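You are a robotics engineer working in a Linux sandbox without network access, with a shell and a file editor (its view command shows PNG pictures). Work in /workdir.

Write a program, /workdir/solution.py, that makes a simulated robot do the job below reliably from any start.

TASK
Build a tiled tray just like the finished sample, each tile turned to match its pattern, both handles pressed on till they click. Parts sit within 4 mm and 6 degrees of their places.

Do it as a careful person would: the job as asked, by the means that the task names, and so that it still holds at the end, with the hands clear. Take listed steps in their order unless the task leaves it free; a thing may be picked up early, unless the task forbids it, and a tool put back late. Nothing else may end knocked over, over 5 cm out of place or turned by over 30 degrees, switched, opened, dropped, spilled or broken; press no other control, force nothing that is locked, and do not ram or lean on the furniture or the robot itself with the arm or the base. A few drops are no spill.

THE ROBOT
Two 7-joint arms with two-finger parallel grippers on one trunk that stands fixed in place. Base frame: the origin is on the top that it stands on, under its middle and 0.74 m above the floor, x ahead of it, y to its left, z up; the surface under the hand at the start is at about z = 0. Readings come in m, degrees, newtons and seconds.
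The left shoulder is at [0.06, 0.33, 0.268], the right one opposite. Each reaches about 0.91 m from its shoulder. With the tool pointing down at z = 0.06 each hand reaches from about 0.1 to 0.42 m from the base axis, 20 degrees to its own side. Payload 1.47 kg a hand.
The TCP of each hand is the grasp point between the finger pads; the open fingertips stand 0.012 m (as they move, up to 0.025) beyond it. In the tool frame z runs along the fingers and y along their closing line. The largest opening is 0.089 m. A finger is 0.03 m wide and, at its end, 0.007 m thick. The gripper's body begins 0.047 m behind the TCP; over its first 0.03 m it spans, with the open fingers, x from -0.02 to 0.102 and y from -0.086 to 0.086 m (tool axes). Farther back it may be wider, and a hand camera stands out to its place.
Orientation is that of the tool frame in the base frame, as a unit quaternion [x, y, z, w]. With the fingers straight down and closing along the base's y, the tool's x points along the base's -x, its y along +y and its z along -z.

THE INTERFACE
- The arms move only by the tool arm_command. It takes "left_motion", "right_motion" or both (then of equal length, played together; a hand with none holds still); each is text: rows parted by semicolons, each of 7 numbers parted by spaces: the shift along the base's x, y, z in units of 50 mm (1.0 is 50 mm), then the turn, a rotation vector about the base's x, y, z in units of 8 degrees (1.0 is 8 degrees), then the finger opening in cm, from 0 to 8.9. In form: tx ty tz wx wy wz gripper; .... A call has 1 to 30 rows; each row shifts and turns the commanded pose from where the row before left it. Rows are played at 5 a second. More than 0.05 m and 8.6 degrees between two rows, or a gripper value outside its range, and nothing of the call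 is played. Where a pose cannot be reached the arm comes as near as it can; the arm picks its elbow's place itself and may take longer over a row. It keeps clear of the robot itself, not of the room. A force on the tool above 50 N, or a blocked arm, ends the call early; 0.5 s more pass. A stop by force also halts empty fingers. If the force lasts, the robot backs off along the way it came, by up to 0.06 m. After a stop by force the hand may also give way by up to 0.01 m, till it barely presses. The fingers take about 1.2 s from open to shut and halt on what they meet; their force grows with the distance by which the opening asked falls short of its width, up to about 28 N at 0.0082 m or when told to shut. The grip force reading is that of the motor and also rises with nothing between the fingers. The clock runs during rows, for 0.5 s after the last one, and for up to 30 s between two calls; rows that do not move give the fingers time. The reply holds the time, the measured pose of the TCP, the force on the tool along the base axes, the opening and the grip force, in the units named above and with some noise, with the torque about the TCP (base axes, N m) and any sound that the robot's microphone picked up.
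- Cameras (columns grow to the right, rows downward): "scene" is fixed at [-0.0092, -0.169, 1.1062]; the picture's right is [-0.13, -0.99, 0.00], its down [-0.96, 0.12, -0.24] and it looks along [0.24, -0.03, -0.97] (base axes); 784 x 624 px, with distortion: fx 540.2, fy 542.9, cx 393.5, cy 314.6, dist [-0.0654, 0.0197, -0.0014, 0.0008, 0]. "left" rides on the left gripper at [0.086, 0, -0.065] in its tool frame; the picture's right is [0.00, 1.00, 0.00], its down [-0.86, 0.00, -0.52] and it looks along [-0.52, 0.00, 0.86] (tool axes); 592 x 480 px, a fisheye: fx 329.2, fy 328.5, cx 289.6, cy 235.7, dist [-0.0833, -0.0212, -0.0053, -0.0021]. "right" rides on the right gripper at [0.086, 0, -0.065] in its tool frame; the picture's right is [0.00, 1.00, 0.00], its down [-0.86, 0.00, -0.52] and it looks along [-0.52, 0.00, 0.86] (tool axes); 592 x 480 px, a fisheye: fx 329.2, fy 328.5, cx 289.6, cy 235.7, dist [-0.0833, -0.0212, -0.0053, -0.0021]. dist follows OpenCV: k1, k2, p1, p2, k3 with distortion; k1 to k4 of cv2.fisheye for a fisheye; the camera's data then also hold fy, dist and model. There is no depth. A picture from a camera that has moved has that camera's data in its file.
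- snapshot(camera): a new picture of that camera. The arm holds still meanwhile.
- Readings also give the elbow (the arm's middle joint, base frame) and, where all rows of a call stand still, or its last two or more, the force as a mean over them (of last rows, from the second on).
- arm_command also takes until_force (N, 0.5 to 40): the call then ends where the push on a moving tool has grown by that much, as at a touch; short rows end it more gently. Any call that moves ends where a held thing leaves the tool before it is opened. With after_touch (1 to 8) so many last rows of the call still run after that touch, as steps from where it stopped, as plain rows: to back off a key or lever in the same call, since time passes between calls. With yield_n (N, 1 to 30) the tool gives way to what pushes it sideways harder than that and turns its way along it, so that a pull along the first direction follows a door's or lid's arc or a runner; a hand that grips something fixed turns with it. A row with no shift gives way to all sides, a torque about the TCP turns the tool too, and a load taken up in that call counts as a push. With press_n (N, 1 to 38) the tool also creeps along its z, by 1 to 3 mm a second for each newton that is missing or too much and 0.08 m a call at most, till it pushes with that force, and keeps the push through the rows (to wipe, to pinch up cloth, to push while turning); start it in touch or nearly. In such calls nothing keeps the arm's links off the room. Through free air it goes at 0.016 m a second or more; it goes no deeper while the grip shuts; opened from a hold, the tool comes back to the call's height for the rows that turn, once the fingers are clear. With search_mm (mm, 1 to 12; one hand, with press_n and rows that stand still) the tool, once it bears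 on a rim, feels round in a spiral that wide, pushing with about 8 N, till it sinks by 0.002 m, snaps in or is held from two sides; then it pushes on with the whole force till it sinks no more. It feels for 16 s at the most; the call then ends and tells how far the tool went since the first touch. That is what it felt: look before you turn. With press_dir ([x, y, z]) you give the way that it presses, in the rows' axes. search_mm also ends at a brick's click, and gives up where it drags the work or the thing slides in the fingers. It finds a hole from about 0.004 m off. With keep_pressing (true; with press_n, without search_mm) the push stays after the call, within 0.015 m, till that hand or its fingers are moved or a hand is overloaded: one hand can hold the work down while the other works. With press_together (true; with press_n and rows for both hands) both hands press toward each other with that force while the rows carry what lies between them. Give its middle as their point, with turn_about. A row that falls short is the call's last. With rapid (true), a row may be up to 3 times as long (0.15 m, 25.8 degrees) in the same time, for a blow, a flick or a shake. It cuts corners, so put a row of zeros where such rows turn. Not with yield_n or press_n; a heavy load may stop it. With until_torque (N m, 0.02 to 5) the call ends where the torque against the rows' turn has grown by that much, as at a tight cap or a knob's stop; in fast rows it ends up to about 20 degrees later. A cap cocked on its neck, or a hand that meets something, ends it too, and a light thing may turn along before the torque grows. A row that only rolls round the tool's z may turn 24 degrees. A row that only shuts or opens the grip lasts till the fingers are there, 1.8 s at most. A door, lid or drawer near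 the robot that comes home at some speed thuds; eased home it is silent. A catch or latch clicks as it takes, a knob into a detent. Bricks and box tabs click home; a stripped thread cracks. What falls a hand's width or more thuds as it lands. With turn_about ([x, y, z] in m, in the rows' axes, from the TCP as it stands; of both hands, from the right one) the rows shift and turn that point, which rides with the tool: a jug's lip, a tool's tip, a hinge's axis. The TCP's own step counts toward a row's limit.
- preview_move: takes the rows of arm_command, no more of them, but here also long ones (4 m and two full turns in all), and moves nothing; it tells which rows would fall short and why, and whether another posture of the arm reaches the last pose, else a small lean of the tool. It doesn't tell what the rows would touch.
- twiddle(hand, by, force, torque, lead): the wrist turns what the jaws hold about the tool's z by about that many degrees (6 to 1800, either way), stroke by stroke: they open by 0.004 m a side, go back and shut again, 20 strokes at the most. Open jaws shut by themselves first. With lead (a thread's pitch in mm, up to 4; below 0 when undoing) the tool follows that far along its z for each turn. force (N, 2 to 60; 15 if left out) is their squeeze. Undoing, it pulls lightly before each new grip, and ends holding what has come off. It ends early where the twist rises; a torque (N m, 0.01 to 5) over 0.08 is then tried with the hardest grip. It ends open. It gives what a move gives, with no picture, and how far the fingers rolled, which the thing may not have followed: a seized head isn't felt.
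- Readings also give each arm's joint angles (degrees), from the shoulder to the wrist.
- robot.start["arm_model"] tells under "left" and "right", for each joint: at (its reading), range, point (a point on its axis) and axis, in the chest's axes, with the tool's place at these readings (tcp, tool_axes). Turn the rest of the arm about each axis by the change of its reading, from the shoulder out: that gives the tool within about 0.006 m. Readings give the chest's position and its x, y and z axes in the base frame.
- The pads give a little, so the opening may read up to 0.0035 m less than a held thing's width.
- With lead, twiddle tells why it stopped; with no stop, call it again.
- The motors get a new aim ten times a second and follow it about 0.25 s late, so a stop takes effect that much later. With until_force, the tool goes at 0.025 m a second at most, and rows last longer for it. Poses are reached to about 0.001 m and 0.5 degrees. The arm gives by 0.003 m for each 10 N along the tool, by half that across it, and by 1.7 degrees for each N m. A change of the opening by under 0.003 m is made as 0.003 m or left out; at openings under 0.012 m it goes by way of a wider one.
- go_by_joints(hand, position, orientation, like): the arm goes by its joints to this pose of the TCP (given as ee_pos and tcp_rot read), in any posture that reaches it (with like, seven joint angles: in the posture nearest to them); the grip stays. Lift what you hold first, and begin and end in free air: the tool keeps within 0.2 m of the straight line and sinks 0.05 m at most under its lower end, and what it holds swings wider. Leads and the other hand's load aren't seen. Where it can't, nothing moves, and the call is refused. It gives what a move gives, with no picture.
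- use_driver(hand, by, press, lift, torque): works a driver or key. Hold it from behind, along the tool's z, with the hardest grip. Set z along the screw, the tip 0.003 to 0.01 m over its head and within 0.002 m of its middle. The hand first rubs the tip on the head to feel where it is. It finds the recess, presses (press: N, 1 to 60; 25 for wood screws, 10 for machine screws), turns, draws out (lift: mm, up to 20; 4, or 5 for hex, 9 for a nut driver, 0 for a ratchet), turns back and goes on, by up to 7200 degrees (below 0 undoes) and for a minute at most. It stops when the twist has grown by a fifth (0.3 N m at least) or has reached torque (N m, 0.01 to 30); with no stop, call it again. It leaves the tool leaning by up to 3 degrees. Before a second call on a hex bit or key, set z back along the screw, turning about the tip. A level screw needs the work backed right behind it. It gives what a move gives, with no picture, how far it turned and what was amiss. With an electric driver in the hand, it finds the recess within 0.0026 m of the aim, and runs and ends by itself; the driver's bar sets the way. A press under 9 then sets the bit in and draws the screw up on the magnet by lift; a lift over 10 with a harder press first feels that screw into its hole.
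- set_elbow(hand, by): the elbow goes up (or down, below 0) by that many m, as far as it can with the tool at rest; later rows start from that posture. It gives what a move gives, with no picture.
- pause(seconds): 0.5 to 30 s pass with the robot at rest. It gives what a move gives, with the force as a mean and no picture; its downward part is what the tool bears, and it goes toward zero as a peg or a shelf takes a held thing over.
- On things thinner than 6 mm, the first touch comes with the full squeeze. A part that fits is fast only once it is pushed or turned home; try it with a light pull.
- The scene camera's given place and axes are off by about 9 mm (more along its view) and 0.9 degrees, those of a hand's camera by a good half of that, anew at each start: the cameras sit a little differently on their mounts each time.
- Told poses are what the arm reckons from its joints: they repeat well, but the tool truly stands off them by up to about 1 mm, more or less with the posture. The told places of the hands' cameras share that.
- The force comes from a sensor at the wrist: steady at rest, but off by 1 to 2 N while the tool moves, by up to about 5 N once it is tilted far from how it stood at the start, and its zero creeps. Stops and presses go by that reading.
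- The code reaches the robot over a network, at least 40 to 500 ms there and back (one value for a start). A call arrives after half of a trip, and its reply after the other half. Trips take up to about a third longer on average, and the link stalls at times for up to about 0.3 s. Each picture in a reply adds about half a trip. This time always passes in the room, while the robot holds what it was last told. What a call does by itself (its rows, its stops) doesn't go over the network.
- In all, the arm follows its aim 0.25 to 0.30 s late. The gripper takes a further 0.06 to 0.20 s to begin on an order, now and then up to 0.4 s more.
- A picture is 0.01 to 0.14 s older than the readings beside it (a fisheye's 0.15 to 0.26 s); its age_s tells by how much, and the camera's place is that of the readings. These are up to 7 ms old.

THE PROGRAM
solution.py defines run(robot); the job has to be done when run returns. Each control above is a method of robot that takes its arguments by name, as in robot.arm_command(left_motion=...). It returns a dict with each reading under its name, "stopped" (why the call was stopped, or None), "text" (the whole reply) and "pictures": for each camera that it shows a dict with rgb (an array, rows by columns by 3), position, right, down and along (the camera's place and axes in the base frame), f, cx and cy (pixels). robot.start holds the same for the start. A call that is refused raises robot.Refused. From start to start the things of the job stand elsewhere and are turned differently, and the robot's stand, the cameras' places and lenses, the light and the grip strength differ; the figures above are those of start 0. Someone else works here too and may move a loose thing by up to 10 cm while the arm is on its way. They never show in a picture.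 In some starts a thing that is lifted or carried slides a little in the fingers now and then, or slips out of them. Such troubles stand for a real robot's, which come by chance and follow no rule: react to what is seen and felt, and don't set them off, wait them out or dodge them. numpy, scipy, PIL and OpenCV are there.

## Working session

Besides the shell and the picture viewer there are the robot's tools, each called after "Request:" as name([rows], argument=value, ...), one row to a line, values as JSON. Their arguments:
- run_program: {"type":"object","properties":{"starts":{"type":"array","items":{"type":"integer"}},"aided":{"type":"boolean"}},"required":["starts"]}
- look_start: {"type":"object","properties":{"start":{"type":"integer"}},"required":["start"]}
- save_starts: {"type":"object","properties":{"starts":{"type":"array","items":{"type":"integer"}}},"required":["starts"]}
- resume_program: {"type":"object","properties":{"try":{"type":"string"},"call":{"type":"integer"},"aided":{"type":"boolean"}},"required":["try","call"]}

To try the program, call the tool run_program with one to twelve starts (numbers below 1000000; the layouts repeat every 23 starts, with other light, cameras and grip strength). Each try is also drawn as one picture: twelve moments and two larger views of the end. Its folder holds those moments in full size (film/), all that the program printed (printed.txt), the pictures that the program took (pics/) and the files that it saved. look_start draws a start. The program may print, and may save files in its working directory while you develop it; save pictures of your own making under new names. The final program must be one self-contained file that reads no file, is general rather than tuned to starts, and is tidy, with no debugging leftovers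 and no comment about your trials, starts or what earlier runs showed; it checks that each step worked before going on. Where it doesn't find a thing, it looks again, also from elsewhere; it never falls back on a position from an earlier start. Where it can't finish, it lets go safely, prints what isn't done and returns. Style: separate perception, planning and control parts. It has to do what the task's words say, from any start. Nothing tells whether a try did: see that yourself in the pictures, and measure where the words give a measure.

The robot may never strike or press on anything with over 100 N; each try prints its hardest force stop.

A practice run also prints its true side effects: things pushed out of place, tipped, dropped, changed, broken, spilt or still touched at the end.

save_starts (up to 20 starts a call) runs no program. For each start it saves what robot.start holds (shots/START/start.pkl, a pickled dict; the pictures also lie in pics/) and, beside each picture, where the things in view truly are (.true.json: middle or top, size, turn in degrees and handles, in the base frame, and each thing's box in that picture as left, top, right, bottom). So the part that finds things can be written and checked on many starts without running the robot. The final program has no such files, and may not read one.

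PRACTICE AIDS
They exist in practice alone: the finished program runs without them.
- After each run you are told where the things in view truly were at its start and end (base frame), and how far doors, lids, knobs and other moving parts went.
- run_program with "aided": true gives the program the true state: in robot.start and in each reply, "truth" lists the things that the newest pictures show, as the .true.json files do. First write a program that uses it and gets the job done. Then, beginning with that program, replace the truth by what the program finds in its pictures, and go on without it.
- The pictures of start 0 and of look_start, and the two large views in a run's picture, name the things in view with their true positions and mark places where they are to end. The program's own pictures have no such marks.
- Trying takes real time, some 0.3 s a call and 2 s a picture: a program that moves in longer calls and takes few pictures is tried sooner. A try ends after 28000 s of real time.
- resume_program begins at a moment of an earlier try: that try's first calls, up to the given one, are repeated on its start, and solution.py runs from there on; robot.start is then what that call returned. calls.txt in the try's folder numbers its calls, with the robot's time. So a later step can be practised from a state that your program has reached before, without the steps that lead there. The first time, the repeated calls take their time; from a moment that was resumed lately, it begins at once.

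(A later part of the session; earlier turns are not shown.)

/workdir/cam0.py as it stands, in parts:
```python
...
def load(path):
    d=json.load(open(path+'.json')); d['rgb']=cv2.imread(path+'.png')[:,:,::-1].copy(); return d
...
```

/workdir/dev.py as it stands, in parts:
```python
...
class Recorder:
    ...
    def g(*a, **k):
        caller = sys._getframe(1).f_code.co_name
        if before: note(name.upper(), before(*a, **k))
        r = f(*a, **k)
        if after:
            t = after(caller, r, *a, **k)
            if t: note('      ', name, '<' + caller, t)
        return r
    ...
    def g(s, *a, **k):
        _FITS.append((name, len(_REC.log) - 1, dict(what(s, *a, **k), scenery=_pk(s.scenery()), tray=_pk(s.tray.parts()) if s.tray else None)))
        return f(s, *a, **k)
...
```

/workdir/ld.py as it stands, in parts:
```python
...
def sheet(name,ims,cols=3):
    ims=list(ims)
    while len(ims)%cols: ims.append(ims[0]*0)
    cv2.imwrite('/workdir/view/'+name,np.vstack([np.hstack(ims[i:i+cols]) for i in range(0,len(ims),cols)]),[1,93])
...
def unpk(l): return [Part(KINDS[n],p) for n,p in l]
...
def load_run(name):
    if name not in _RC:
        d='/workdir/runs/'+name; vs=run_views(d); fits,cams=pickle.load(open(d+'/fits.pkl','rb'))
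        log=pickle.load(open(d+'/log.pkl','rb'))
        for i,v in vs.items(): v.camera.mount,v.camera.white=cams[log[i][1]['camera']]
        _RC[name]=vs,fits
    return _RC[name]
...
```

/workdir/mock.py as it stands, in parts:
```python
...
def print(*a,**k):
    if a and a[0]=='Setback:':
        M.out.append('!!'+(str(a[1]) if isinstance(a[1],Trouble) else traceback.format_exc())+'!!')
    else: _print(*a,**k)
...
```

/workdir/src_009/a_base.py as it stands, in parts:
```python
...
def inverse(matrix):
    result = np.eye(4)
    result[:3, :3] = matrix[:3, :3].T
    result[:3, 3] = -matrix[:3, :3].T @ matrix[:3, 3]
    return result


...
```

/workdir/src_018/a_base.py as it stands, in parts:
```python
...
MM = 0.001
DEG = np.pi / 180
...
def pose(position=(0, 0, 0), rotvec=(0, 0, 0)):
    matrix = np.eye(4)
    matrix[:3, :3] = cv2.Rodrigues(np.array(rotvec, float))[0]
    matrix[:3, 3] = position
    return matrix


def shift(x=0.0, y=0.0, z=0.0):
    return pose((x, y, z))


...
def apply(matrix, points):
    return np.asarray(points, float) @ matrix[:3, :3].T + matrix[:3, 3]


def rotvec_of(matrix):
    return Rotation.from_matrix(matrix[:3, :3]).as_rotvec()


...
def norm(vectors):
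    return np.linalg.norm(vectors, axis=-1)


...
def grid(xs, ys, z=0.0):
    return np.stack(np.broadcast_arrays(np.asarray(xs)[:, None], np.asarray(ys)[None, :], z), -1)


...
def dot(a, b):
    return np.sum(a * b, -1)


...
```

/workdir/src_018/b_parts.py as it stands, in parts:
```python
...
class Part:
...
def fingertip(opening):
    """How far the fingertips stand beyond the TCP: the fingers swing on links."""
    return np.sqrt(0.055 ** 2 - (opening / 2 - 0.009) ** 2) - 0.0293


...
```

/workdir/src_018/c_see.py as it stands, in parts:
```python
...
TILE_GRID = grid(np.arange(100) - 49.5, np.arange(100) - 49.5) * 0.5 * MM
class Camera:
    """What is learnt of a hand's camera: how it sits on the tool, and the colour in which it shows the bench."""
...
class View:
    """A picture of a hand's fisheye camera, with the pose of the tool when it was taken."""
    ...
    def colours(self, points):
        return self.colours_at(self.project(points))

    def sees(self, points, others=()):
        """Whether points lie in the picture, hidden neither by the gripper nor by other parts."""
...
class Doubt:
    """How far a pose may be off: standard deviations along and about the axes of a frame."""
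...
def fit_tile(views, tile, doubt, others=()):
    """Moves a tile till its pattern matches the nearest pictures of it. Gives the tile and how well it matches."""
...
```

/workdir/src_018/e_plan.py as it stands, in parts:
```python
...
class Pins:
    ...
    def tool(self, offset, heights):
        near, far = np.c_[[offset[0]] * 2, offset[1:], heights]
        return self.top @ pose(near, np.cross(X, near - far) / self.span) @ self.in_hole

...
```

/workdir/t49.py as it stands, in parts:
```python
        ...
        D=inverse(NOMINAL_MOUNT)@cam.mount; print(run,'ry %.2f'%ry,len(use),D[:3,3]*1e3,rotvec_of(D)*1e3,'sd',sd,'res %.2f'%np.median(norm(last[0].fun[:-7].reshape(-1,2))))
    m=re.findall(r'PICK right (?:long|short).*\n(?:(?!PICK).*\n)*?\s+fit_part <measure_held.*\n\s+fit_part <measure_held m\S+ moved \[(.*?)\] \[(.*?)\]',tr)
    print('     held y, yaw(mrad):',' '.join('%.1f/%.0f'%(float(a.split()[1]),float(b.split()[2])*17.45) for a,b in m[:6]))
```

```bash
cd /workdir; cat src/c_shape.py
```

```text
# ======================================================================================
# Perception: wooden parts and handles, by their outlines
# ======================================================================================

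def colour_level(colour, rgb):
    """Rises by about 1 from the bench into a part of that colour, and is above 0 only within one."""
    redness = np.log((rgb[..., 0] + 0.03) / (rgb[..., 1] + 0.03))
    if colour == "black":
        return np.minimum(np.log(0.36 / (rgb.max(-1) + 0.03)) / 0.6, (0.45 - redness) / 0.12)
    return np.minimum((redness - (0.3 if colour == "dark wood" else 0.12)) / 0.16, 2.2)


def outline_points(view, part, fellows, others):
    """Points on a part's outline that a view shows against something unlike it; its fellows move with it.

    Gives them with their outward normals, with whether the bare bench shows beside them, and with whether
    it would show on both sides if the part and its fellows were not there.
    """
    eye = apply(inverse(part.pose), view.eye)
    edges, normals = (np.concatenate(found) for found in zip(*(solid.outline(eye) for solid in part.kind.plain)))
    spans = norm(unit(edges[:, 0] - eye) - unit(edges[:, 1] - eye)) * view.focal
    counts = np.ceil((spans - 2.5) / 6).astype(int)
    shares = np.array([(step + 0.5) / count for count in counts for step in range(count)])[:, None]
    edges, normals = np.repeat(edges, counts, 0), np.repeat(normals, counts, 0) @ part.pose[:3, :3].T
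    points = apply(part.pose, edges[:, 0] + shares * (edges[:, 1] - edges[:, 0]))
    beside, within = (points + normals * pixels * norm(points - view.eye)[:, None] / view.focal for pixels in (2.5, -3))
    ground, under = (view.eye + (spots - view.eye) * (view.eye[2] + 3 * MM) / np.maximum(view.eye[2] - spots[:, 2:], 0.01)
                     for spots in (beside, within))
    rest = [other for other in fellows + others if other is not part]
    keep = view.sees(beside, rest) & view.sees(ground, [part] + [o for o in rest if o.kind.colour == part.kind.colour])
    on_bench = view.sees(ground[keep], rest)
    return points[keep], normals[keep], on_bench, on_bench & view.sees(under[keep], others)


class Profiles:
    """The pictures across the expected outlines of some parts, from inside to outside.

    Offsets count in pixels, or in strides of a given length where the pixels are finer.
    """

    def __init__(self, views, parts, others, doubt, frame, reach, stride):
        self.offsets = np.arange(-2 * reach - 9, 2 * reach + 10) / 2
        outlines = [(view, part, *outline_points(view, part, parts, others)) for view in views for part in parts]
        rows = [self._sample(*outline, doubt, frame, stride) for outline in outlines if len(outline[2])]
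        self.count = sum(len(row[0]) for row in rows)
        if rows:
            self.effects, self.steps, self.slopes, self.noise, self.weights = (np.concatenate(column) for column in zip(*rows))

    def _sample(self, view, part, points, normals, on_bench, telling, doubt, frame, stride):
        pixels = view.project(points)
        along = unit(view.project(points + 0.1 * MM * np.cross(normals, unit(points - view.eye))) - pixels)
        across = along[:, ::-1] * (1, -1)
        gain = dot(view.project(points + 0.1 * MM * normals) - pixels, across) / (0.1 * MM)
        strides = np.sign(gain) * np.maximum(abs(gain) * stride, 1)
        across, gain = across * strides[:, None], gain / strides
        lines = pixels[:, None] + self.offsets[:, None] * across[:, None]
        rgb = np.mean([view.colours_at(lines + aside * along[:, None]) for aside in (-1.2, 0, 1.2)], 0)
        level = colour_level(part.kind.colour, rgb)
        if part.kind in RAILS:      # with a sheen on it, dark wood is as pale as light wood
            level[on_bench] = colour_level("light wood", rgb)[on_bench]
        inside, outside = np.roll(level, 4, 1), np.roll(level, -4, 1)
        steps = np.clip(inside - outside, 0, 1) * np.clip(1 + 2 * np.maximum(inside, np.roll(level, 9, 1)), 0, 1)
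        steps[:, :9] = steps[:, -4:] = 0
        effects = dot(doubt.motions(frame, points), normals[:, None]) * gain[:, None]
        noise = np.where(normals[:, 2] < -0.05, 2.0, 0.5)   # an edge that faces downward borders on its own shadow
        return effects, steps, norm(np.gradient(rgb ** 2.2, axis=1)), noise, np.where(telling, 1, 0.15)

    def search(self, unknowns, scale):
        """The change of the unknowns, among random ones, that puts most of the outline on a step in colour."""
        tries = np.random.default_rng(0).normal(size=(2500, 6)) * scale * np.linspace(0, 1.6, 2500)[:, None] ** 0.5
        blur = 0.5 + 0.15 * scale * np.sqrt(np.mean(np.sum(self.effects ** 2, 1)))
        steps = cv2.GaussianBlur(self.steps * np.clip(self.slopes / 0.1, 0.1, 1), (0, 1), 2 * blur).ravel()
        width = len(self.offsets)
        columns = np.clip(np.round(2 * tries @ self.effects.T) + width // 2, 0, width - 1).astype(int)
        support = steps[columns + np.arange(self.count) * width] @ self.leverage().sum(1)
        return tries[np.argmax(support * (1 - 0.01 * np.sum((tries + unknowns) ** 2, 1)))]

    def leverage(self):
        """Each point's share in fixing each of the unknowns that matter."""
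        squares = self.effects ** 2
        squares = squares[:, squares.max(0) > 0.15 * np.median(np.sort(squares.max(0))[-3:])] * self.weights[:, None]
        return squares / squares.sum(0)

    def refine(self, unknowns):
        """The change of the unknowns that puts the outline on the sharpest edges nearby."""
        evidence = self.slopes * self.steps * np.exp(-(self.offsets / 3) ** 2)
        rows, peak = np.arange(self.count), np.clip(evidence.argmax(1), 1, len(self.offsets) - 2)
        before, top, after = (self.slopes[rows, peak + k] for k in (-1, 0, 1))
        found = self.offsets[peak] + np.clip((after - before) / (4 * np.maximum(2 * top - before - after, 1e-6)), -.4, .4)
        trust, change = self.weights * self.steps[rows, peak] * np.minimum(top / 0.06, 1) / self.noise ** 2 / 4, np.zeros(6)
        for scale in (4, 2, 1, 1):
            weights = trust / (1 + ((found - self.effects @ change) / (scale * self.noise)) ** 2)
            weighted = self.effects.T * weights
            change = np.linalg.solve(weighted @ self.effects + np.eye(6), weighted @ found - unknowns)
        return change

    def match(self):
        """The share of the outline that lies on a step in colour, for the unknown that is worst supported."""
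        hits = self.steps[:, abs(self.offsets) <= 1].max(1)
        return (hits @ self.leverage()).min()


def fit_outlines(views, parts, doubt, others=()):
    """Moves some parts as one till their outlines match the pictures. Gives the change and how well they match."""
    frame, coarse = doubt.frame_for(parts[0]), 0.7 * MM
    others = [other for other in others if other not in parts]

    def fit(searches):
        unknowns = np.zeros(6)
        for scale, stride in [(scale, coarse) for scale in searches] + [(0, coarse), (0, 0), (0, 0), (None, coarse)]:
            change = doubt.change(frame, unknowns)
            moved = [Part(part.kind, change @ part.pose) for part in parts]
            profiles = Profiles(views, moved, others, doubt, frame, int(50 * (scale or 0)) + 3, stride)
            if profiles.count < 15:
                return np.eye(4), 0.0
            if scale is None:
                return change, profiles.match()
            unknowns += profiles.search(unknowns, scale) if scale else profiles.refine(unknowns)

    near = fit(())
    if near[1] > 0.88:
        return near
    far = fit((1, 0.7, 0.25))
    return far if far[1] > near[1] + 0.03 else near


def footprint_guesses(views, model, area, others, count):
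    """Where a resting part's footprint stands out in its colour, within an area of the bench; the likeliest first."""
    step, half = 3 * MM, 52
    points = grid(*(np.arange(low - half * step, high + half * step, step) for low, high in area.T), model.pose[2, 3])
    shown, seen = 0, 0.2
    for view in views:
        ground = (view.eye + (points - view.eye) * view.eye[2] / (view.eye[2] - model.pose[2, 3]))[..., :2]
        sees = cv2.resize(np.float32(view.sees(points[1::3, 1::3], others)), points.shape[1::-1])
        sees *= ((ground > area[0]) & (ground < area[1])).all(-1)
        shown = shown + sees * np.clip(0.3 + colour_level(model.kind.colour, view.colours(points)), 0, 1)
        seen = seen + sees
    shown = np.float32(shown / seen)
    models, scores = [Part(model.kind, turn(Z, yaw) @ model.pose) for yaw in np.arange(0, 360, 4) * DEG], []
    for turned in models:
        inside = np.zeros((2 * half + 1, 2 * half + 1), np.float32)
        for solid in turned.kind.plain:
            hull = cv2.convexHull(np.int32((apply(turned.pose, solid.corners)[:, 1::-1] / step + half) * 16))
            cv2.fillConvexPoly(inside, hull, 1, shift=4)
        inside = cv2.erode(inside, np.ones((2, 2)))
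        around = cv2.dilate(inside, np.ones((9, 9))) - cv2.dilate(inside, np.ones((5, 5)))
        scores.append(cv2.matchTemplate(shown, inside / inside.sum() - around / around.sum(), cv2.TM_CCORR))
    scores, points = np.array(scores), points[half:-half, half:-half]
    best = scores.max(0)
    peaks = np.argwhere((best > 0.2) & (best == cv2.dilate(best, np.ones((7, 7)))))
    return apart([Part(model.kind, shift(*points[i, j, :2]) @ models[scores[:, i, j].argmax()].pose)
                  for i, j in sorted(peaks, key=lambda peak: -best[tuple(peak)])[:20 * count]], 0.015)[:count]


# ======================================================================================
# Perception: any loose part
# ======================================================================================

ANY_LIE = Doubt((3, 3, 3), (4, 2.5, 2))


def rolls_of(kind):
    """The turns about its length in which a part can rest, the usual ones first."""
    return np.array((0, 95, -95) if kind is HANDLE else (0, 90, -90, 180) if kind in RAILS else (0,)) * DEG


def good_match(kind):
    return {"glaze": GOOD_TILE_MATCH, "black": 0.6}.get(kind.colour, 0.7)


def fit_part(views, part, doubt, others):
    """Moves a part till it matches the pictures. Gives a new part and how well it matches."""
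    others = [other for other in others if other is not part]
    if part.kind in TILES:
        return fit_tile(views, part, doubt, others)
    change, match = fit_outlines(views, [part], doubt, others)
    return Part(part.kind, change @ part.pose), match


def levels_under(part, others):
    """The heights of the level tops that a part may rest on."""
    tops = [(other, apply(other.pose, other.kind.plain[0].corners)[:, 2].max())
            for other in others if other.kind in (RACK, BOARD, *TILES)]
    return [0.0] + [top for other, top in tops if box_gaps(np.append(part.pose[:2, 3], top), *boxes_of([other])).min() < 0.015]


def meet(part, others):
    """Whether a part would take up room that others have."""
    cores = [apply(part.pose @ solid.frame, list(itertools.product(
        *(np.linspace(3 * MM - half, half - 3 * MM, int(half / 0.007) + 2) for half in solid.half)))) for solid in part.kind.plain]
    return bool(others) and box_gaps(np.vstack(cores), *boxes_of(others, pins=False)).min() < 0


def fit_loose(views, part, others):
    """Fits a part in any lie, but takes it to rest flat where that suits the pictures as well."""
    others = [other for other in others if other is not part]
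    free, match = fit_part(views, part, ANY_LIE, others)
    level = flat_pose(*free.pose[:3, 3], yaw_of(free.pose))
    flat = min((Part(part.kind, level @ turn(X, roll)).resting(height)
                for roll in rolls_of(part.kind) for height in levels_under(free, others)),
               key=lambda model: np.ptp(model.corners() - free.corners(), axis=0).max()
               + gap_between(model.pose, free.pose)[0] + meet(model, others))
    if abs(flat.corners() - free.corners()).max() < 10 * MM and (part.kind not in TILES or tilt_of(free.pose) < 6 * DEG):
        flat, flat_match = fit_part(views, flat, flat_doubt(2, 1.5), others)
        if flat_match > match - 0.1:
            return flat, flat_match
    return free, match


def find_shapes(views, kind, wanted, area, others):
    """Up to so many rails, handles or bottoms. Unusual lies are tried only if some are still missing."""
    found, rolls = [], rolls_of(kind)
    usual = rolls[:2 if kind is HANDLE else 1]
    for tried, height, surety in ((usual, 0, 0.17), (rolls, 0, 0.05), (rolls, 8 * MM, 0.05), (rolls, 0.02, 0.05)):
        if len(found) == wanted:
            break
        around, models = others + found, [Part(kind, turn(X, roll)).resting(height) for roll in tried]
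        fits = [fit_loose(views, guess, around) if height else fit_part(views, guess, flat_doubt(4, 2.5), around)
                for model in models for guess in footprint_guesses(views, model, area, around, 3 * wanted + 4)]
        for part, match in sorted(fits, key=lambda fit: -fit[1]):
            if match > good_match(kind) + surety and len(found) < wanted and not meet(part, others + found):
                found.append(part)
    return found


def all_tiles(views, others):
    """The twelve tiles or as many as the pictures show, wherever they lie."""
    fits, tiles = [], []
    for view in views:
        for guess in tile_guesses(view, np.append(view.eye[:2], TILE_ON_RACK), 0.3):
            if all(norm(guess.pose[:2, 3] - tile.pose[:2, 3]) > 0.02 for tile, match in fits if match > 0.9):
                rough, match = fit_tile([view], guess, Doubt((5, 5, 4), (3, 3, 10)), others)
                fits += [fit_loose(views, rough, others)] if match > GOOD_TILE_MATCH else []
        tiles = apart([tile for tile, match in sorted(fits, key=lambda fit: -fit[1]) if match > GOOD_TILE_MATCH], 0.03)
        if len(tiles) >= 12:
            break
    return tiles


def rack_middle(tiles):
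    """The y of the middle one of the rack's three slats, from the tiles on them."""
    ys = np.array([tile.pose[1, 3] for tile in tiles])
    slats = np.round((ys - np.median(ys)) / 0.085)
    return np.median(ys - 0.085 * slats)
```

```bash
cd /workdir; grep "measure_held\|Setb\|^PICK\|part_in" runs/018_start25/trace.txt | cut -c1-130 | sed 's/fit_part <//' | head -120
```

```text
       part_in m0.03 moved [-0.02  0.    0.05] [ 0.  0. -0.]
       part_in m0.00 moved [-0.03 -0.   -0.02] [ 0. -0.  0.]
PICK right long rail [ 334.18 -242.16    9.91] y177.95 t0.0 cost 0.7 tilt 0 roll 0 along -26 open 28
       measure_held m1.00 moved [-0.34  0.02  0.75] [-0.12  0.34 -0.04]
       measure_held m1.00 moved [-0.33 -0.01 -0.03] [-0.03 -0.12 -0.02]
       part_in m0.77 moved [ 0.1  -0.03 -0.  ] [-0.   -0.01  0.04]
PICK right long rail [ 365.54 -288.84    9.84] y1.06 t0.0 cost 0.5 tilt 0 roll 0 along -26 open 28
       measure_held m1.00 moved [0.01 0.01 1.27] [-0.31  0.32  0.01]
       measure_held m1.00 moved [ 0.04 -0.04 -0.21] [-0.07 -0.57  0.03]
       part_in m0.91 moved [-0.19 -0.43  0.05] [-0.01 -0.04 -0.11]
PICK left corner tile [369.77 160.68  16.38] y93.38 t0.0 cost 1.3 tilt 0 roll 0 along 0 open 62
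       measure_held m0.32 moved [ 3.78  0.04 -2.88] [ 0.14  0.77 -0.23]
       measure_held m0.35 moved [ 0.56  0.21 -0.07] [ 0.08 -0.24 -0.08]
>>> Setback: the corner tile does not sit in the fingers as it should
PICK left corner tile [580.23 330.09   9.09] y179.86 t0.1 cost 1.4 tilt 0 roll 0 along 0 open 62
       measure_held m0.25 moved [ 5.61  0.19 -1.07] [-1.    0.38 -0.19]
       measure_held m0.27 moved [4.58 0.15 0.04] [-0.05  0.28 -0.08]
>>> Setback: the corner tile does not sit in the fingers as it should
       part_in m0.01 moved [-0.07 -0.    0.04] [ 0.   -0.    0.03]
       part_in m0.00 moved [0.   0.02 0.04] [-0.   -0.   -0.01]
       part_in m0.04 moved [-0.23 -0.23 -0.66] [ 0.03 -0.    0.07]
       part_in m0.00 moved [-0.04 -0.03  0.  ] [ 0. -0.  0.]
PICK left corner tile [580.73 328.22   8.57] y179.96 t0.2 cost 1.7 tilt 0 roll 0 along 0 open 62
>>> Setback: a corner tile is not in the left hand
       part_in m0.03 moved [-0.14 -0.06 -0.27] [ 0.   -0.01  0.01]
       part_in m0.01 moved [0.1  0.12 0.53] [-0.01  0.    0.04]
       part_in m0.02 moved [-0.02  0.19 -0.26] [-0.01  0.    0.01]
       part_in m0.00 moved [-0.05  0.06 -0.01] [-0.   -0.01  0.  ]
PICK left corner tile [359.78 105.96   8.13] y146.98 t0.1 cost 4.2 tilt 14 roll 0 along 0 open 62
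       measure_held m0.93 moved [-0.44  0.13  0.49] [-0.43 -0.21 -0.08]
       measure_held m0.93 moved [-0.14  0.12  0.21] [-0.32 -0.12 -0.02]
PICK left corner tile [458.36 333.12  17.63] y84.63 t0.1 cost 1.0 tilt 0 roll 0 along 0 open 62
>>> Setback: a corner tile is not in the left hand
       part_in m0.03 moved [-0.01 -0.04 -0.89] [0.01 0.   0.01]
       part_in m0.00 moved [-0.1  -0.01 -0.07] [ 0. -0. -0.]
PICK left corner tile [580.4  329.74   8.47] y89.98 t0.2 cost 1.6 tilt 0 roll 0 along 0 open 62
>>> Setback: a corner tile is not in the left hand
PICK left corner tile [347.56  31.03  27.49] y99.69 t28.7 cost 3.0 tilt 15 roll 0 along 0 open 62
>>> Setback: a corner tile is not in the left hand
PICK left corner tile [348.08  32.27  27.7 ] y99.74 t29.5 cost 4.7 tilt 15 roll 0 along 0 open 62
       measure_held m0.96 moved [0.72 0.12 0.18] [-0.13  0.43  0.04]
       measure_held m0.96 moved [0.81 0.13 0.1 ] [-0.12  0.46  0.05]
PICK left corner tile [572.37 240.09  10.99] y80.00 t0.2 cost 1.4 tilt 0 roll 0 along 0 open 62
       measure_held m0.35 moved [ 3.49 -0.   -2.25] [ 0.06  0.9  -0.26]
       measure_held m0.38 moved [ 1.03  0.15 -0.05] [ 0.07 -0.1  -0.09]
>>> Setback: the corner tile does not sit in the fingers as it should
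       part_in m0.01 moved [-0.11 -0.02  0.03] [ 0.   -0.01  0.04]
       part_in m0.00 moved [-0.05  0.03 -0.03] [-0.   -0.   -0.01]
       part_in m0.02 moved [-0.09 -0.12 -1.25] [0.03 0.01 0.02]
       part_in m0.01 moved [ 0.43 -0.25  1.73] [ 0.04  0.03 -0.08]
PICK left corner tile [580.79 330.23   8.59] y-135.41 t0.2 cost 2.2 tilt 0 roll 0 along 0 open 62
       measure_held m0.95 moved [-0.35  0.11  0.18] [ 0.27 -0.3   0.11]
       measure_held m0.95 moved [-0.24  0.1   0.07] [ 0.18 -0.24  0.06]
       part_in m0.98 moved [0.15 0.39 0.31] [ 0.98 -0.61  0.23]
PICK left border tile [454.35 160.21  16.8 ] y-81.53 t0.2 cost 0.9 tilt 0 roll 0 along 0 open 62
       measure_held m0.43 moved [0.64 0.1  0.12] [ 0.4  -0.76  0.07]
       measure_held m0.43 moved [ 0.69  0.08 -0.  ] [ 0.09 -0.39  0.01]
       part_in m0.73 moved [ 0.57  0.06 -2.36] [ 0.05 -2.5   0.24]
       part_in m0.94 moved [-0.67 -0.21 -0.36] [ 0.29 -0.27  0.24]
PICK left border tile [464.05 242.51  16.46] y-92.75 t0.1 cost 1.1 tilt 0 roll 0 along 0 open 62
>>> Setback: a border tile is not in the left hand
PICK left border tile [369.78 334.43  17.24] y-0.74 t0.1 cost 1.4 tilt 0 roll 0 along 0 open 62
       measure_held m0.98 moved [ 0.47  0.06 -0.49] [ 0.03 -0.33  0.  ]
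       measure_held m0.98 moved [ 0.16  0.07 -0.18] [ 0.02 -0.53  0.  ]
       part_in m0.94 moved [ 0.4   0.21 -0.55] [0.16 0.68 0.06]
PICK left corner tile [284.8  247.5   16.49] y3.02 t0.2 cost 1.5 tilt 0 roll 0 along 0 open 62
>>> Setback: a corner tile is not in the left hand
PICK left corner tile [406.82 -22.05  17.11] y11.10 t0.2 cost 1.3 tilt 0 roll 0 along 0 open 62
       measure_held m0.92 moved [-0.07  0.11  0.42] [ 0.27 -0.32 -0.02]
       measure_held m0.92 moved [0.3  0.12 0.07] [ 0.13 -0.09 -0.03]
PICK left corner tile [572.38 239.92   9.31] y79.89 t0.1 cost 1.4 tilt 0 roll 0 along 0 open 62
       measure_held m0.33 moved [ 2.85  0.23 -1.75] [ 0.01  0.29 -0.  ]
       measure_held m0.36 moved [ 0.89  0.16 -0.03] [-0.   -0.28 -0.01]
>>> Setback: the corner tile does not sit in the fingers as it should
PICK left corner tile [571.81 239.32   9.18] y80.02 t0.0 cost 1.8 tilt 0 roll 0 along 0 open 62
       measure_held m0.34 moved [ 2.6   0.22 -2.41] [-0.02  0.19 -0.01]
       measure_held m0.39 moved [-0.12  0.11 -0.06] [-0.02 -0.48 -0.01]
>>> Setback: the corner tile does not sit in the fingers as it should
PICK left corner tile [572.4  239.27   8.98] y34.88 t0.0 cost 2.4 tilt 0 roll 0 along 0 open 62
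       measure_held m0.98 moved [-0.69  0.08  0.95] [-0.11 -0.54  0.04]
       measure_held m0.98 moved [-0.23  0.04  0.51] [-0.05 -0.25  0.04]
       part_in m0.98 moved [0.19 0.3  0.17] [-0.43 -0.58  0.06]
PICK left corner tile [457.41 332.73  16.91] y84.00 t0.1 cost 2.5 tilt 0 roll 0 along 0 open 62
       measure_held m0.40 moved [0.42 0.31 0.34] [ 0.46 -0.26 -0.07]
       measure_held m0.39 moved [0.63 0.28 0.01] [ 0.05  0.11 -0.03]
>>> Setback: the corner tile does not sit in the fingers as it should
PICK left corner tile [ 136.87 -103.23    9.4 ] y-80.02 t0.1 cost 1.7 tilt 0 roll 0 along 0 open 62
       measure_held m0.46 moved [ 1.56  0.31 -0.03] [ 0.3  -0.12 -0.08]
       measure_held m0.46 moved [1.48 0.3  0.01] [ 0.05 -0.1  -0.04]
       part_in m0.98 moved [-0.45 -0.03  0.29] [-0.47 -0.57  0.79]
PICK left border tile [447.81 187.39  15.03] y-137.33 t10.5 cost 2.1 tilt 11 roll 0 along 0 open 62
       measure_held m-0.01 moved [ 7.84 -0.04 -7.22] [ -0.1  -13.86  -0.01]
       measure_held m0.43 moved [ 0.73  0.06 -0.03] [-0.02 -0.83  0.01]
       part_in m0.96 moved [ 0.1   0.03 -0.46] [ 0.21  0.39 -0.05]
PICK left border tile [195.47 163.67  15.63] y-172.91 t0.1 cost 2.7 tilt 0 roll 0 along 0 open 62
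       measure_held m-0.25 moved [ 9.06 -0.09 -8.05] [ -0.52 -16.08   0.01]
       measure_held m0.39 moved [ 2.27  0.03 -0.08] [ 0.02 -3.43 -0.01]
>>> Setback: the border tile does not sit in the fingers as it should
       part_in m0.01 moved [-0.02 -0.08  0.07] [ 0.01 -0.    0.01]
       part_in m0.00 moved [-0.01 -0.01 -0.02] [ 0. -0.  0.]
PICK left border tile [573.37 240.19   8.57] y-99.86 t0.1 cost 1.3 tilt 0 roll 0 along 0 open 62
       measure_held m0.01 moved [ 5.45 -0.05 -4.21] [  0.21 -10.62  -0.02]
       measure_held m0.50 moved [ 1.    0.03 -0.05] [ 0.03 -1.71 -0.01]
       part_in m0.96 moved [-0.46 -0.33 -0.33] [ 0.21  0.69 -0.1 ]
PICK left corner tile [285.13 334.77  17.43] y91.34 t0.0 cost 2.2 tilt 0 roll 0 along 0 open 62
       measure_held m0.98 moved [ 0.19 -0.    1.22] [-0.36 -0.18 -0.06]
       measure_held m0.98 moved [ 0.82 -0.09  0.66] [-0.29  0.11  0.01]
       part_in m0.98 moved [ 0.34  0.04 -0.37] [ 0.54 -0.13  0.1 ]
PICK left border tile [199.98 248.1   17.15] y85.95 t0.1 cost 4.7 tilt 14 roll 0 along 0 open 62
>>> Setback: the border tile cannot be brought to its place
       part_in m0.04 moved [-0.09 -0.06  0.21] [ 0.   -0.01  0.02]
       part_in m0.01 moved [-0.01  0.01  0.06] [-0. -0.  0.]
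PICK left border tile [570.81 239.22  10.37] y80.16 t0.1 cost 1.9 tilt 0 roll 0 along 0 open 62
       measure_held m0.95 moved [1.13 0.04 0.19] [-0.26 -0.28 -0.23]
       measure_held m0.95 moved [1.23 0.04 0.08] [-0.16 -0.21 -0.18]
       measure_held m0.95 moved [-0.14 -0.01  0.13] [-0.11 -0.05 -0.05]
       measure_held m0.95 moved [-0.06 -0.01  0.05] [-0.07 -0.   -0.03]
       part_in m0.98 moved [-0.63  0.16 -0.24] [0.12 0.14 0.29]
PICK left flower tile [370.02 247.56  17.42] y3.32 t0.1 cost 0.8 tilt 0 roll 0 along 0 open 62
       measure_held m0.89 moved [ 0.62 -0.12 -0.45] [0.05 0.1  0.15]
```

```bash
cd /workdir; cat > t74.py <<'E'
exec(open('/workdir/ld.py').read())
run=sys.argv[1]; vs,fits=load_run(run); out=[]
for n,c,f in fits:
    if n=='measure_held':
        v=vs[f['views'][0]]
        out.append(dict(run=run,call=c,picture=v.picture,mount=v.camera.mount,white=v.camera.white,pos=v.tool[:3,3],width=f['width'],held=f['held'],scenery=f['scenery']))
pickle.dump(out,open(f'/workdir/held/{run}.pkl','wb'))
E
mkdir -p held; for r in runs/018_start*; do python3 t74.py $(basename $r); done; du -sh held
cat > hl.py <<'E'
exec(open('/workdir/ld.py').read())
def held_cases(tiles=True,runs='*'):
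    for f in sorted(glob.glob(f'/workdir/held/{runs}.pkl')):
        for d in pickle.load(open(f,'rb')):
            h=unpk(d['held'])[0]
            if (h.kind in TILES)!=tiles: continue
            cam=Camera(); cam.mount,cam.white=d['mount'],d['white']; v=View(d['picture'],cam,d['pos'],d['width'])
            yield d,v,Part(h.kind,v.tool@h.pose),unpk(d['scenery']),v.tool@shift(z=fingertip(d['width'])-.005)
E
cat > t75.py <<'E'
exec(open('/workdir/hl.py').read())
ims=[]
for d,v,p,o,fr in held_cases():
    t,m=fit_tile([v],p,Doubt((3, 0.5, 0.3), (0.5, 1.5, 0.3), fr),o)
    if m<.8:
        print(d['run'],d['call'],p.kind.name,round(m,2))
        im=np.clip(v.colours(apply(p.pose,grid(np.arange(-60,60)+.5,np.arange(-60,60)+.5)*.5*MM))*v.camera.white*255,0,255).astype(np.uint8)[...,::-1]
        ims.append(cv2.resize(im,None,fx=2,fy=2))
sheet('a.jpg',ims,8)
E
python3 t75.py
```

```text
225M	held
018_start17 212 border tile 0.79
018_start17 228 border tile 0.68
018_start17 291 corner tile 0.77
018_start17 340 corner tile 0.78
018_start17 416 flower tile 0.64
018_start17 431 flower tile 0.57
018_start24 310 flower tile 0.72
018_start25 147 corner tile 0.35
018_start25 187 corner tile 0.27
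018_start25 483 corner tile 0.38
018_start25 578 border tile 0.43
018_start25 693 corner tile 0.36
018_start25 732 corner tile 0.39
018_start25 790 corner tile 0.39
018_start25 829 corner tile 0.46
018_start25 845 border tile 0.43
018_start25 861 border tile 0.39
018_start25 920 border tile 0.5
018_start25 1043 flower tile -0.0
018_start25 1082 flower tile 0.06
018_start25 1129 flower tile 0.17
018_start26 301 flower tile 0.7
018_start26 316 flower tile 0.75
018_start27 587 flower tile 0.54
018_start28 452 flower tile 0.71
018_start28 467 flower tile 0.76
018_start29 133 corner tile 0.78
018_start29 281 flower tile 0.61
018_start29 296 flower tile 0.75
018_start32 114 flower tile 0.8
018_start33 174 border tile 0.68
018_start33 272 border tile 0.79
018_start33 319 flower tile 0.41
018_start33 404 flower tile 0.76
018_start33 449 flower tile 0.29
018_start33 493 flower tile 0.78
018_start42 348 flower tile 0.7
018_start43 292 flower tile 0.66
018_start43 307 flower tile 0.78
```

View /workdir/view/a.jpg

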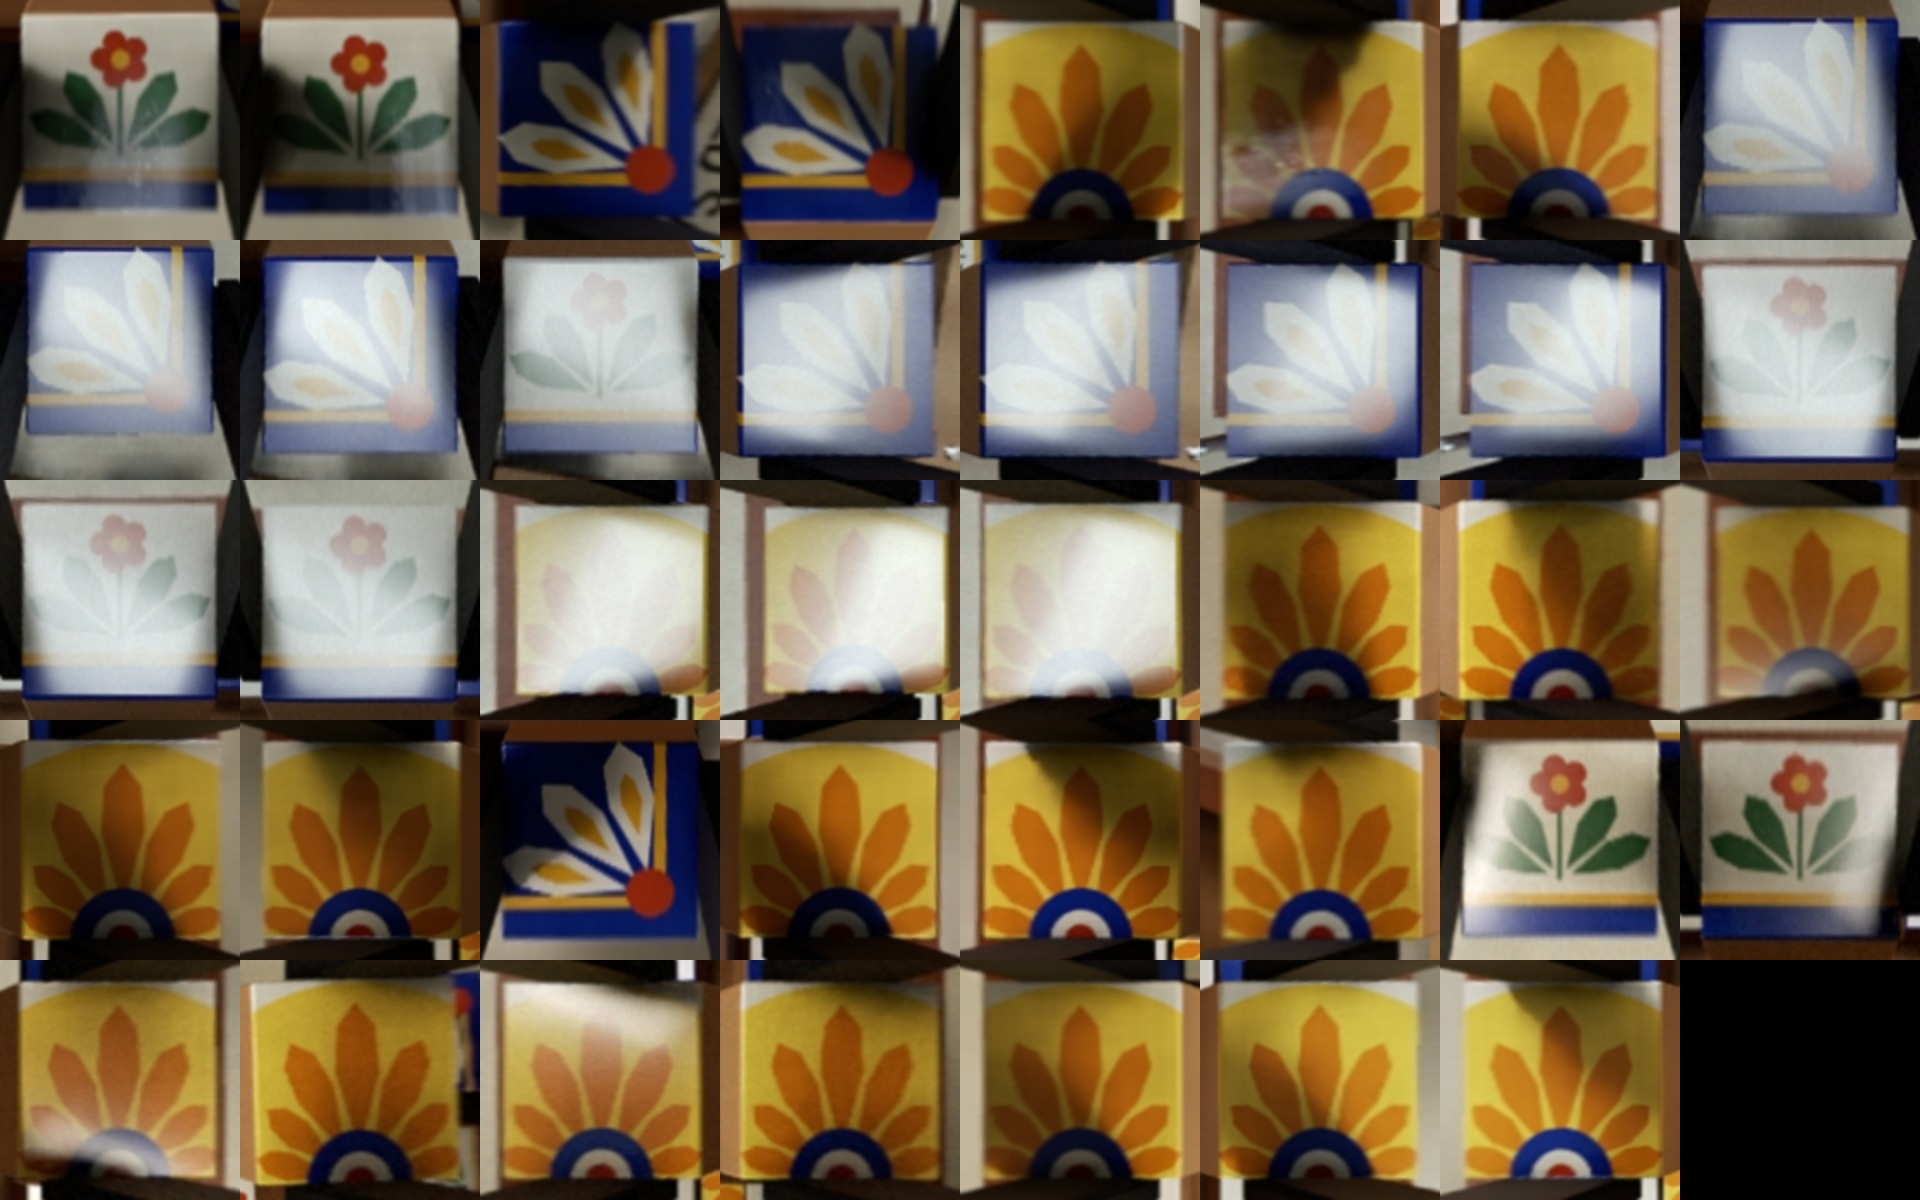

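```bash
cd /workdir; cat > newtile.py <<'E'
old_evidence=tile_evidence
P=dict(hp=1.5,hpk=1.0,loc=5.0,floor=0.15,n=25,eps=1e-5)
def new_evidence(view, tile, doubt, frame, blur, others):
    points = apply(tile.pose, TILE_GRID)
    seen = np.kron(view.sees(points[2::4, 2::4], others), np.ones((4, 4), np.uint8))
    seen = np.float32(cv2.erode(seen, np.ones((5, 5)), borderValue=0, iterations=2)[::2, ::2, None])
    if seen.mean() < 0.35 or (view.eye - tile.pose[:3, 3]) @ tile.pose[:3, 2] < 0:
        return None
    spread = np.hypot(0.9 * norm(view.eye - tile.pose[:3, 3]) / view.focal / (0.5 * MM), blur)
    face = cv2.GaussianBlur(tile.kind.face, (0, 0), spread, borderType=cv2.BORDER_REPLICATE)
    shown = cv2.GaussianBlur(view.colours(points), (0, 0), blur, borderType=cv2.BORDER_REPLICATE)[::2, ::2]

    def around(values, reach):
        sums = cv2.GaussianBlur(np.float32(np.dstack([values * seen, seen])), (0, 0), reach, borderType=cv2.BORDER_CONSTANT)
        return sums[..., :-1] / (sums[..., -1:] + 1e-6)

    def detail(values):
        return (values - around(values, P['hp'] + P['hpk']*spread)) * seen

    def product(a, b):
        return around(dot(a, b)[..., None], P['loc'] + spread)

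    expected, shown = detail(face[::2, ::2]), detail(shown)
    tint = np.linalg.lstsq(expected.reshape(-1, 3), shown.reshape(-1, 3), rcond=None)[0]
    tinted = expected @ tint
    strength = np.maximum(product(tinted, shown) / (product(tinted, tinted) + 1e-6), 0.05)
    rest = shown - strength * tinted
    noise = product(rest, rest)
    weights = seen / (P['n'] * (noise + P['floor'] * noise.mean()) + 1e-6)
    slopes = np.stack([g[::2, ::2] @ tint for g in np.gradient(face, 0.5 * MM, axis=(0, 1))], 2) * strength[..., None]
    points = points[::2, ::2].reshape(-1, 3)
    motions, sight = doubt.motions(frame, points) @ tile.pose[:3, :3], (points - view.eye) @ tile.pose[:3, :3]
    slides = motions[..., :2] - motions[..., 2:] * (sight[:, :2] / sight[:, 2:])[:, None]
    effects = detail(-(slides @ slopes.reshape(-1, 2, 3)).reshape(50, 50, 18)).reshape(50, 50, 6, 3)
    effects, weighted = (np.moveaxis(each, 2, 0).reshape(6, -1) for each in (effects, effects * weights[..., None]))
    mix = np.float32([[.33, .33, .33], [.7, -.7, 0], [.4, .4, -.8]]).T
    a, b = shown @ mix, expected @ mix
    energy = product(b, b)
    alike = product(a, b) / np.sqrt((product(a, a) + P['eps']) * (energy + 1e-6))
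    return weighted @ effects.T, weighted @ rest.ravel(), np.sum(alike * energy * seen) / np.sum(energy * seen)
E
cat > t76.py <<'E'
exec(open('/workdir/hl.py').read()); exec(open('/workdir/newtile.py').read())
for a in sys.argv[1:]: k,x=a.split('='); P[k]=float(x)
rows=[]; T=[0,0]
for d,v,p,o,fr in held_cases():
    row=[]
    for i,ev in enumerate((old_evidence,new_evidence)):
        tile_evidence=ev; t0=time.time()
        for db in (Doubt((3, 0.5, 0.3), (0.5, 1.5, 0.3), fr),Doubt((6, 0.5, 5), (2, 6, 0.5), fr)):
            t,m=fit_tile([v],p,db,o); dl=(inverse(v.tool)@t.pose-inverse(v.tool)@p.pose)[:3,3]*1000
            row+=[m,dl[0],dl[2],(v.tool[:3,:3].T@rotvec_of(t.pose@inverse(p.pose)))[1]/DEG]
        T[i]+=time.time()-t0
    rows.append(row)
    if row[0]<.6 or row[8]<.8: print(d['run'][9:],d['call'],p.kind.name[0],np.array(row[:8]),np.array(row[8:]))
rows=np.array(rows); print(len(rows),T); print('med',np.median(rows,0)); print('mad',np.median(abs(rows-np.median(rows,0)),0)); print('p5',np.percentile(rows,5,axis=0));print('p95',np.percentile(rows,95,axis=0))
E
python3 t76.py
```

```text
17 431 f [ 0.57  0.44 -0.02 -0.17  0.57  0.62 -0.22 -0.17] [ 0.85  0.37 -0.01 -0.06  0.85  0.44 -0.09 -0.02]
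25 147 c [ 0.35  0.56 -0.07 -0.24  0.32  3.78 -2.88  0.77] [ 0.71  0.25 -0.02  0.21  0.7   1.17 -0.89  0.79]
25 187 c [ 0.27  4.58  0.04  0.28  0.25  5.61 -1.07  0.38] [0.63 4.49 0.11 1.13 0.69 1.75 2.41 1.35]
25 483 c [ 0.38  1.03 -0.05 -0.1   0.35  3.49 -2.25  0.9 ] [ 0.73  0.77 -0.    0.27  0.73  1.21 -0.43  0.64]
25 578 b [ 0.43  0.69 -0.   -0.39  0.43  0.64  0.12 -0.76] [ 0.75  0.66  0.01  0.28  0.75  0.7  -0.05  0.54]
25 693 c [ 0.36  0.89 -0.03 -0.28  0.33  2.85 -1.75  0.29] [0.66 0.39 0.01 0.14 0.66 0.28 0.09 0.22]
25 732 c [ 0.39 -0.12 -0.06 -0.48  0.34  2.6  -2.41  0.19] [ 0.7  -0.6  -0.02 -0.11  0.69  0.11 -0.64  0.14]
25 790 c [ 0.39  0.63  0.01  0.11  0.4   0.42  0.34 -0.26] [ 0.67  0.57  0.01  0.05  0.66  0.64 -0.04  0.04]
25 829 c [ 0.46  1.48  0.01 -0.1   0.46  1.56 -0.03 -0.12] [ 0.67  1.42 -0.   -0.11  0.66  1.77 -0.31  0.03]
25 845 b [  0.43   0.73  -0.03  -0.83  -0.01   7.84  -7.22 -13.86] [ 0.6   0.58  0.   -0.08  0.6   0.65 -0.06 -0.05]
25 861 b [  0.39   2.27  -0.08  -3.43  -0.25   9.06  -8.05 -16.08] [ 0.63 -0.07 -0.01  0.06  0.58  0.25 -0.31  0.31]
25 920 b [  0.5    1.    -0.05  -1.71   0.01   5.45  -4.21 -10.62] [ 0.58  0.34 -0.01 -0.24  0.58  0.92 -0.55  0.02]
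25 1043 f [-0.   -2.69 -0.03 -0.06  0.05 -1.25 -3.06 -4.99] [ 0.03 -0.53  0.02  0.17  0.37 -7.34  9.71 -3.83]
25 1082 f [0.06 1.2  0.04 0.39 0.12 0.09 1.89 3.28] [-0.04 -2.66  0.02  0.08 -0.   -6.55  4.32 -1.21]
25 1129 f [ 0.17 -0.4  -0.    0.42  0.11 -0.74 -0.8   3.14] [ 0.42  0.17  0.01 -0.1   0.36 -7.51  7.46 -4.58]
27 587 f [ 0.54  2.27  0.37  0.85  0.62 -0.88  3.32 -1.42] [ 0.81  2.48  0.37  1.33  0.88 -0.35  2.97 -0.38]
33 319 f [ 0.41  0.13  0.05 -0.47  0.44 -1.47  1.68 -2.43] [ 0.69  0.27  0.03 -0.12  0.7  -0.15  0.44 -0.46]
33 449 f [ 0.29 -0.14  0.22  0.27  0.38 -7.73  7.61 -2.8 ] [ 0.88  0.33  0.02 -0.02  0.84 -1.11  1.4  -0.66]
158 [14.556026697158813, 15.731702327728271]
med [ 0.89  0.23 -0.   -0.14  0.88  0.24 -0.04 -0.12  0.95  0.15  0.04 -0.03  0.95 -0.01  0.18 -0.07]
mad [0.05 0.33 0.08 0.19 0.05 0.62 0.54 0.24 0.01 0.25 0.08 0.12 0.01 0.36 0.28 0.15]
p5 [ 0.39 -0.49 -0.26 -0.95  0.33 -1.2  -2.5  -1.83  0.67 -0.54 -0.2  -0.41  0.66 -0.79 -0.59 -0.52]
p95 [0.96 1.2  0.33 0.4  0.96 3.02 1.55 0.58 0.97 0.82 0.39 0.36 0.97 0.9  1.34 0.29]
```

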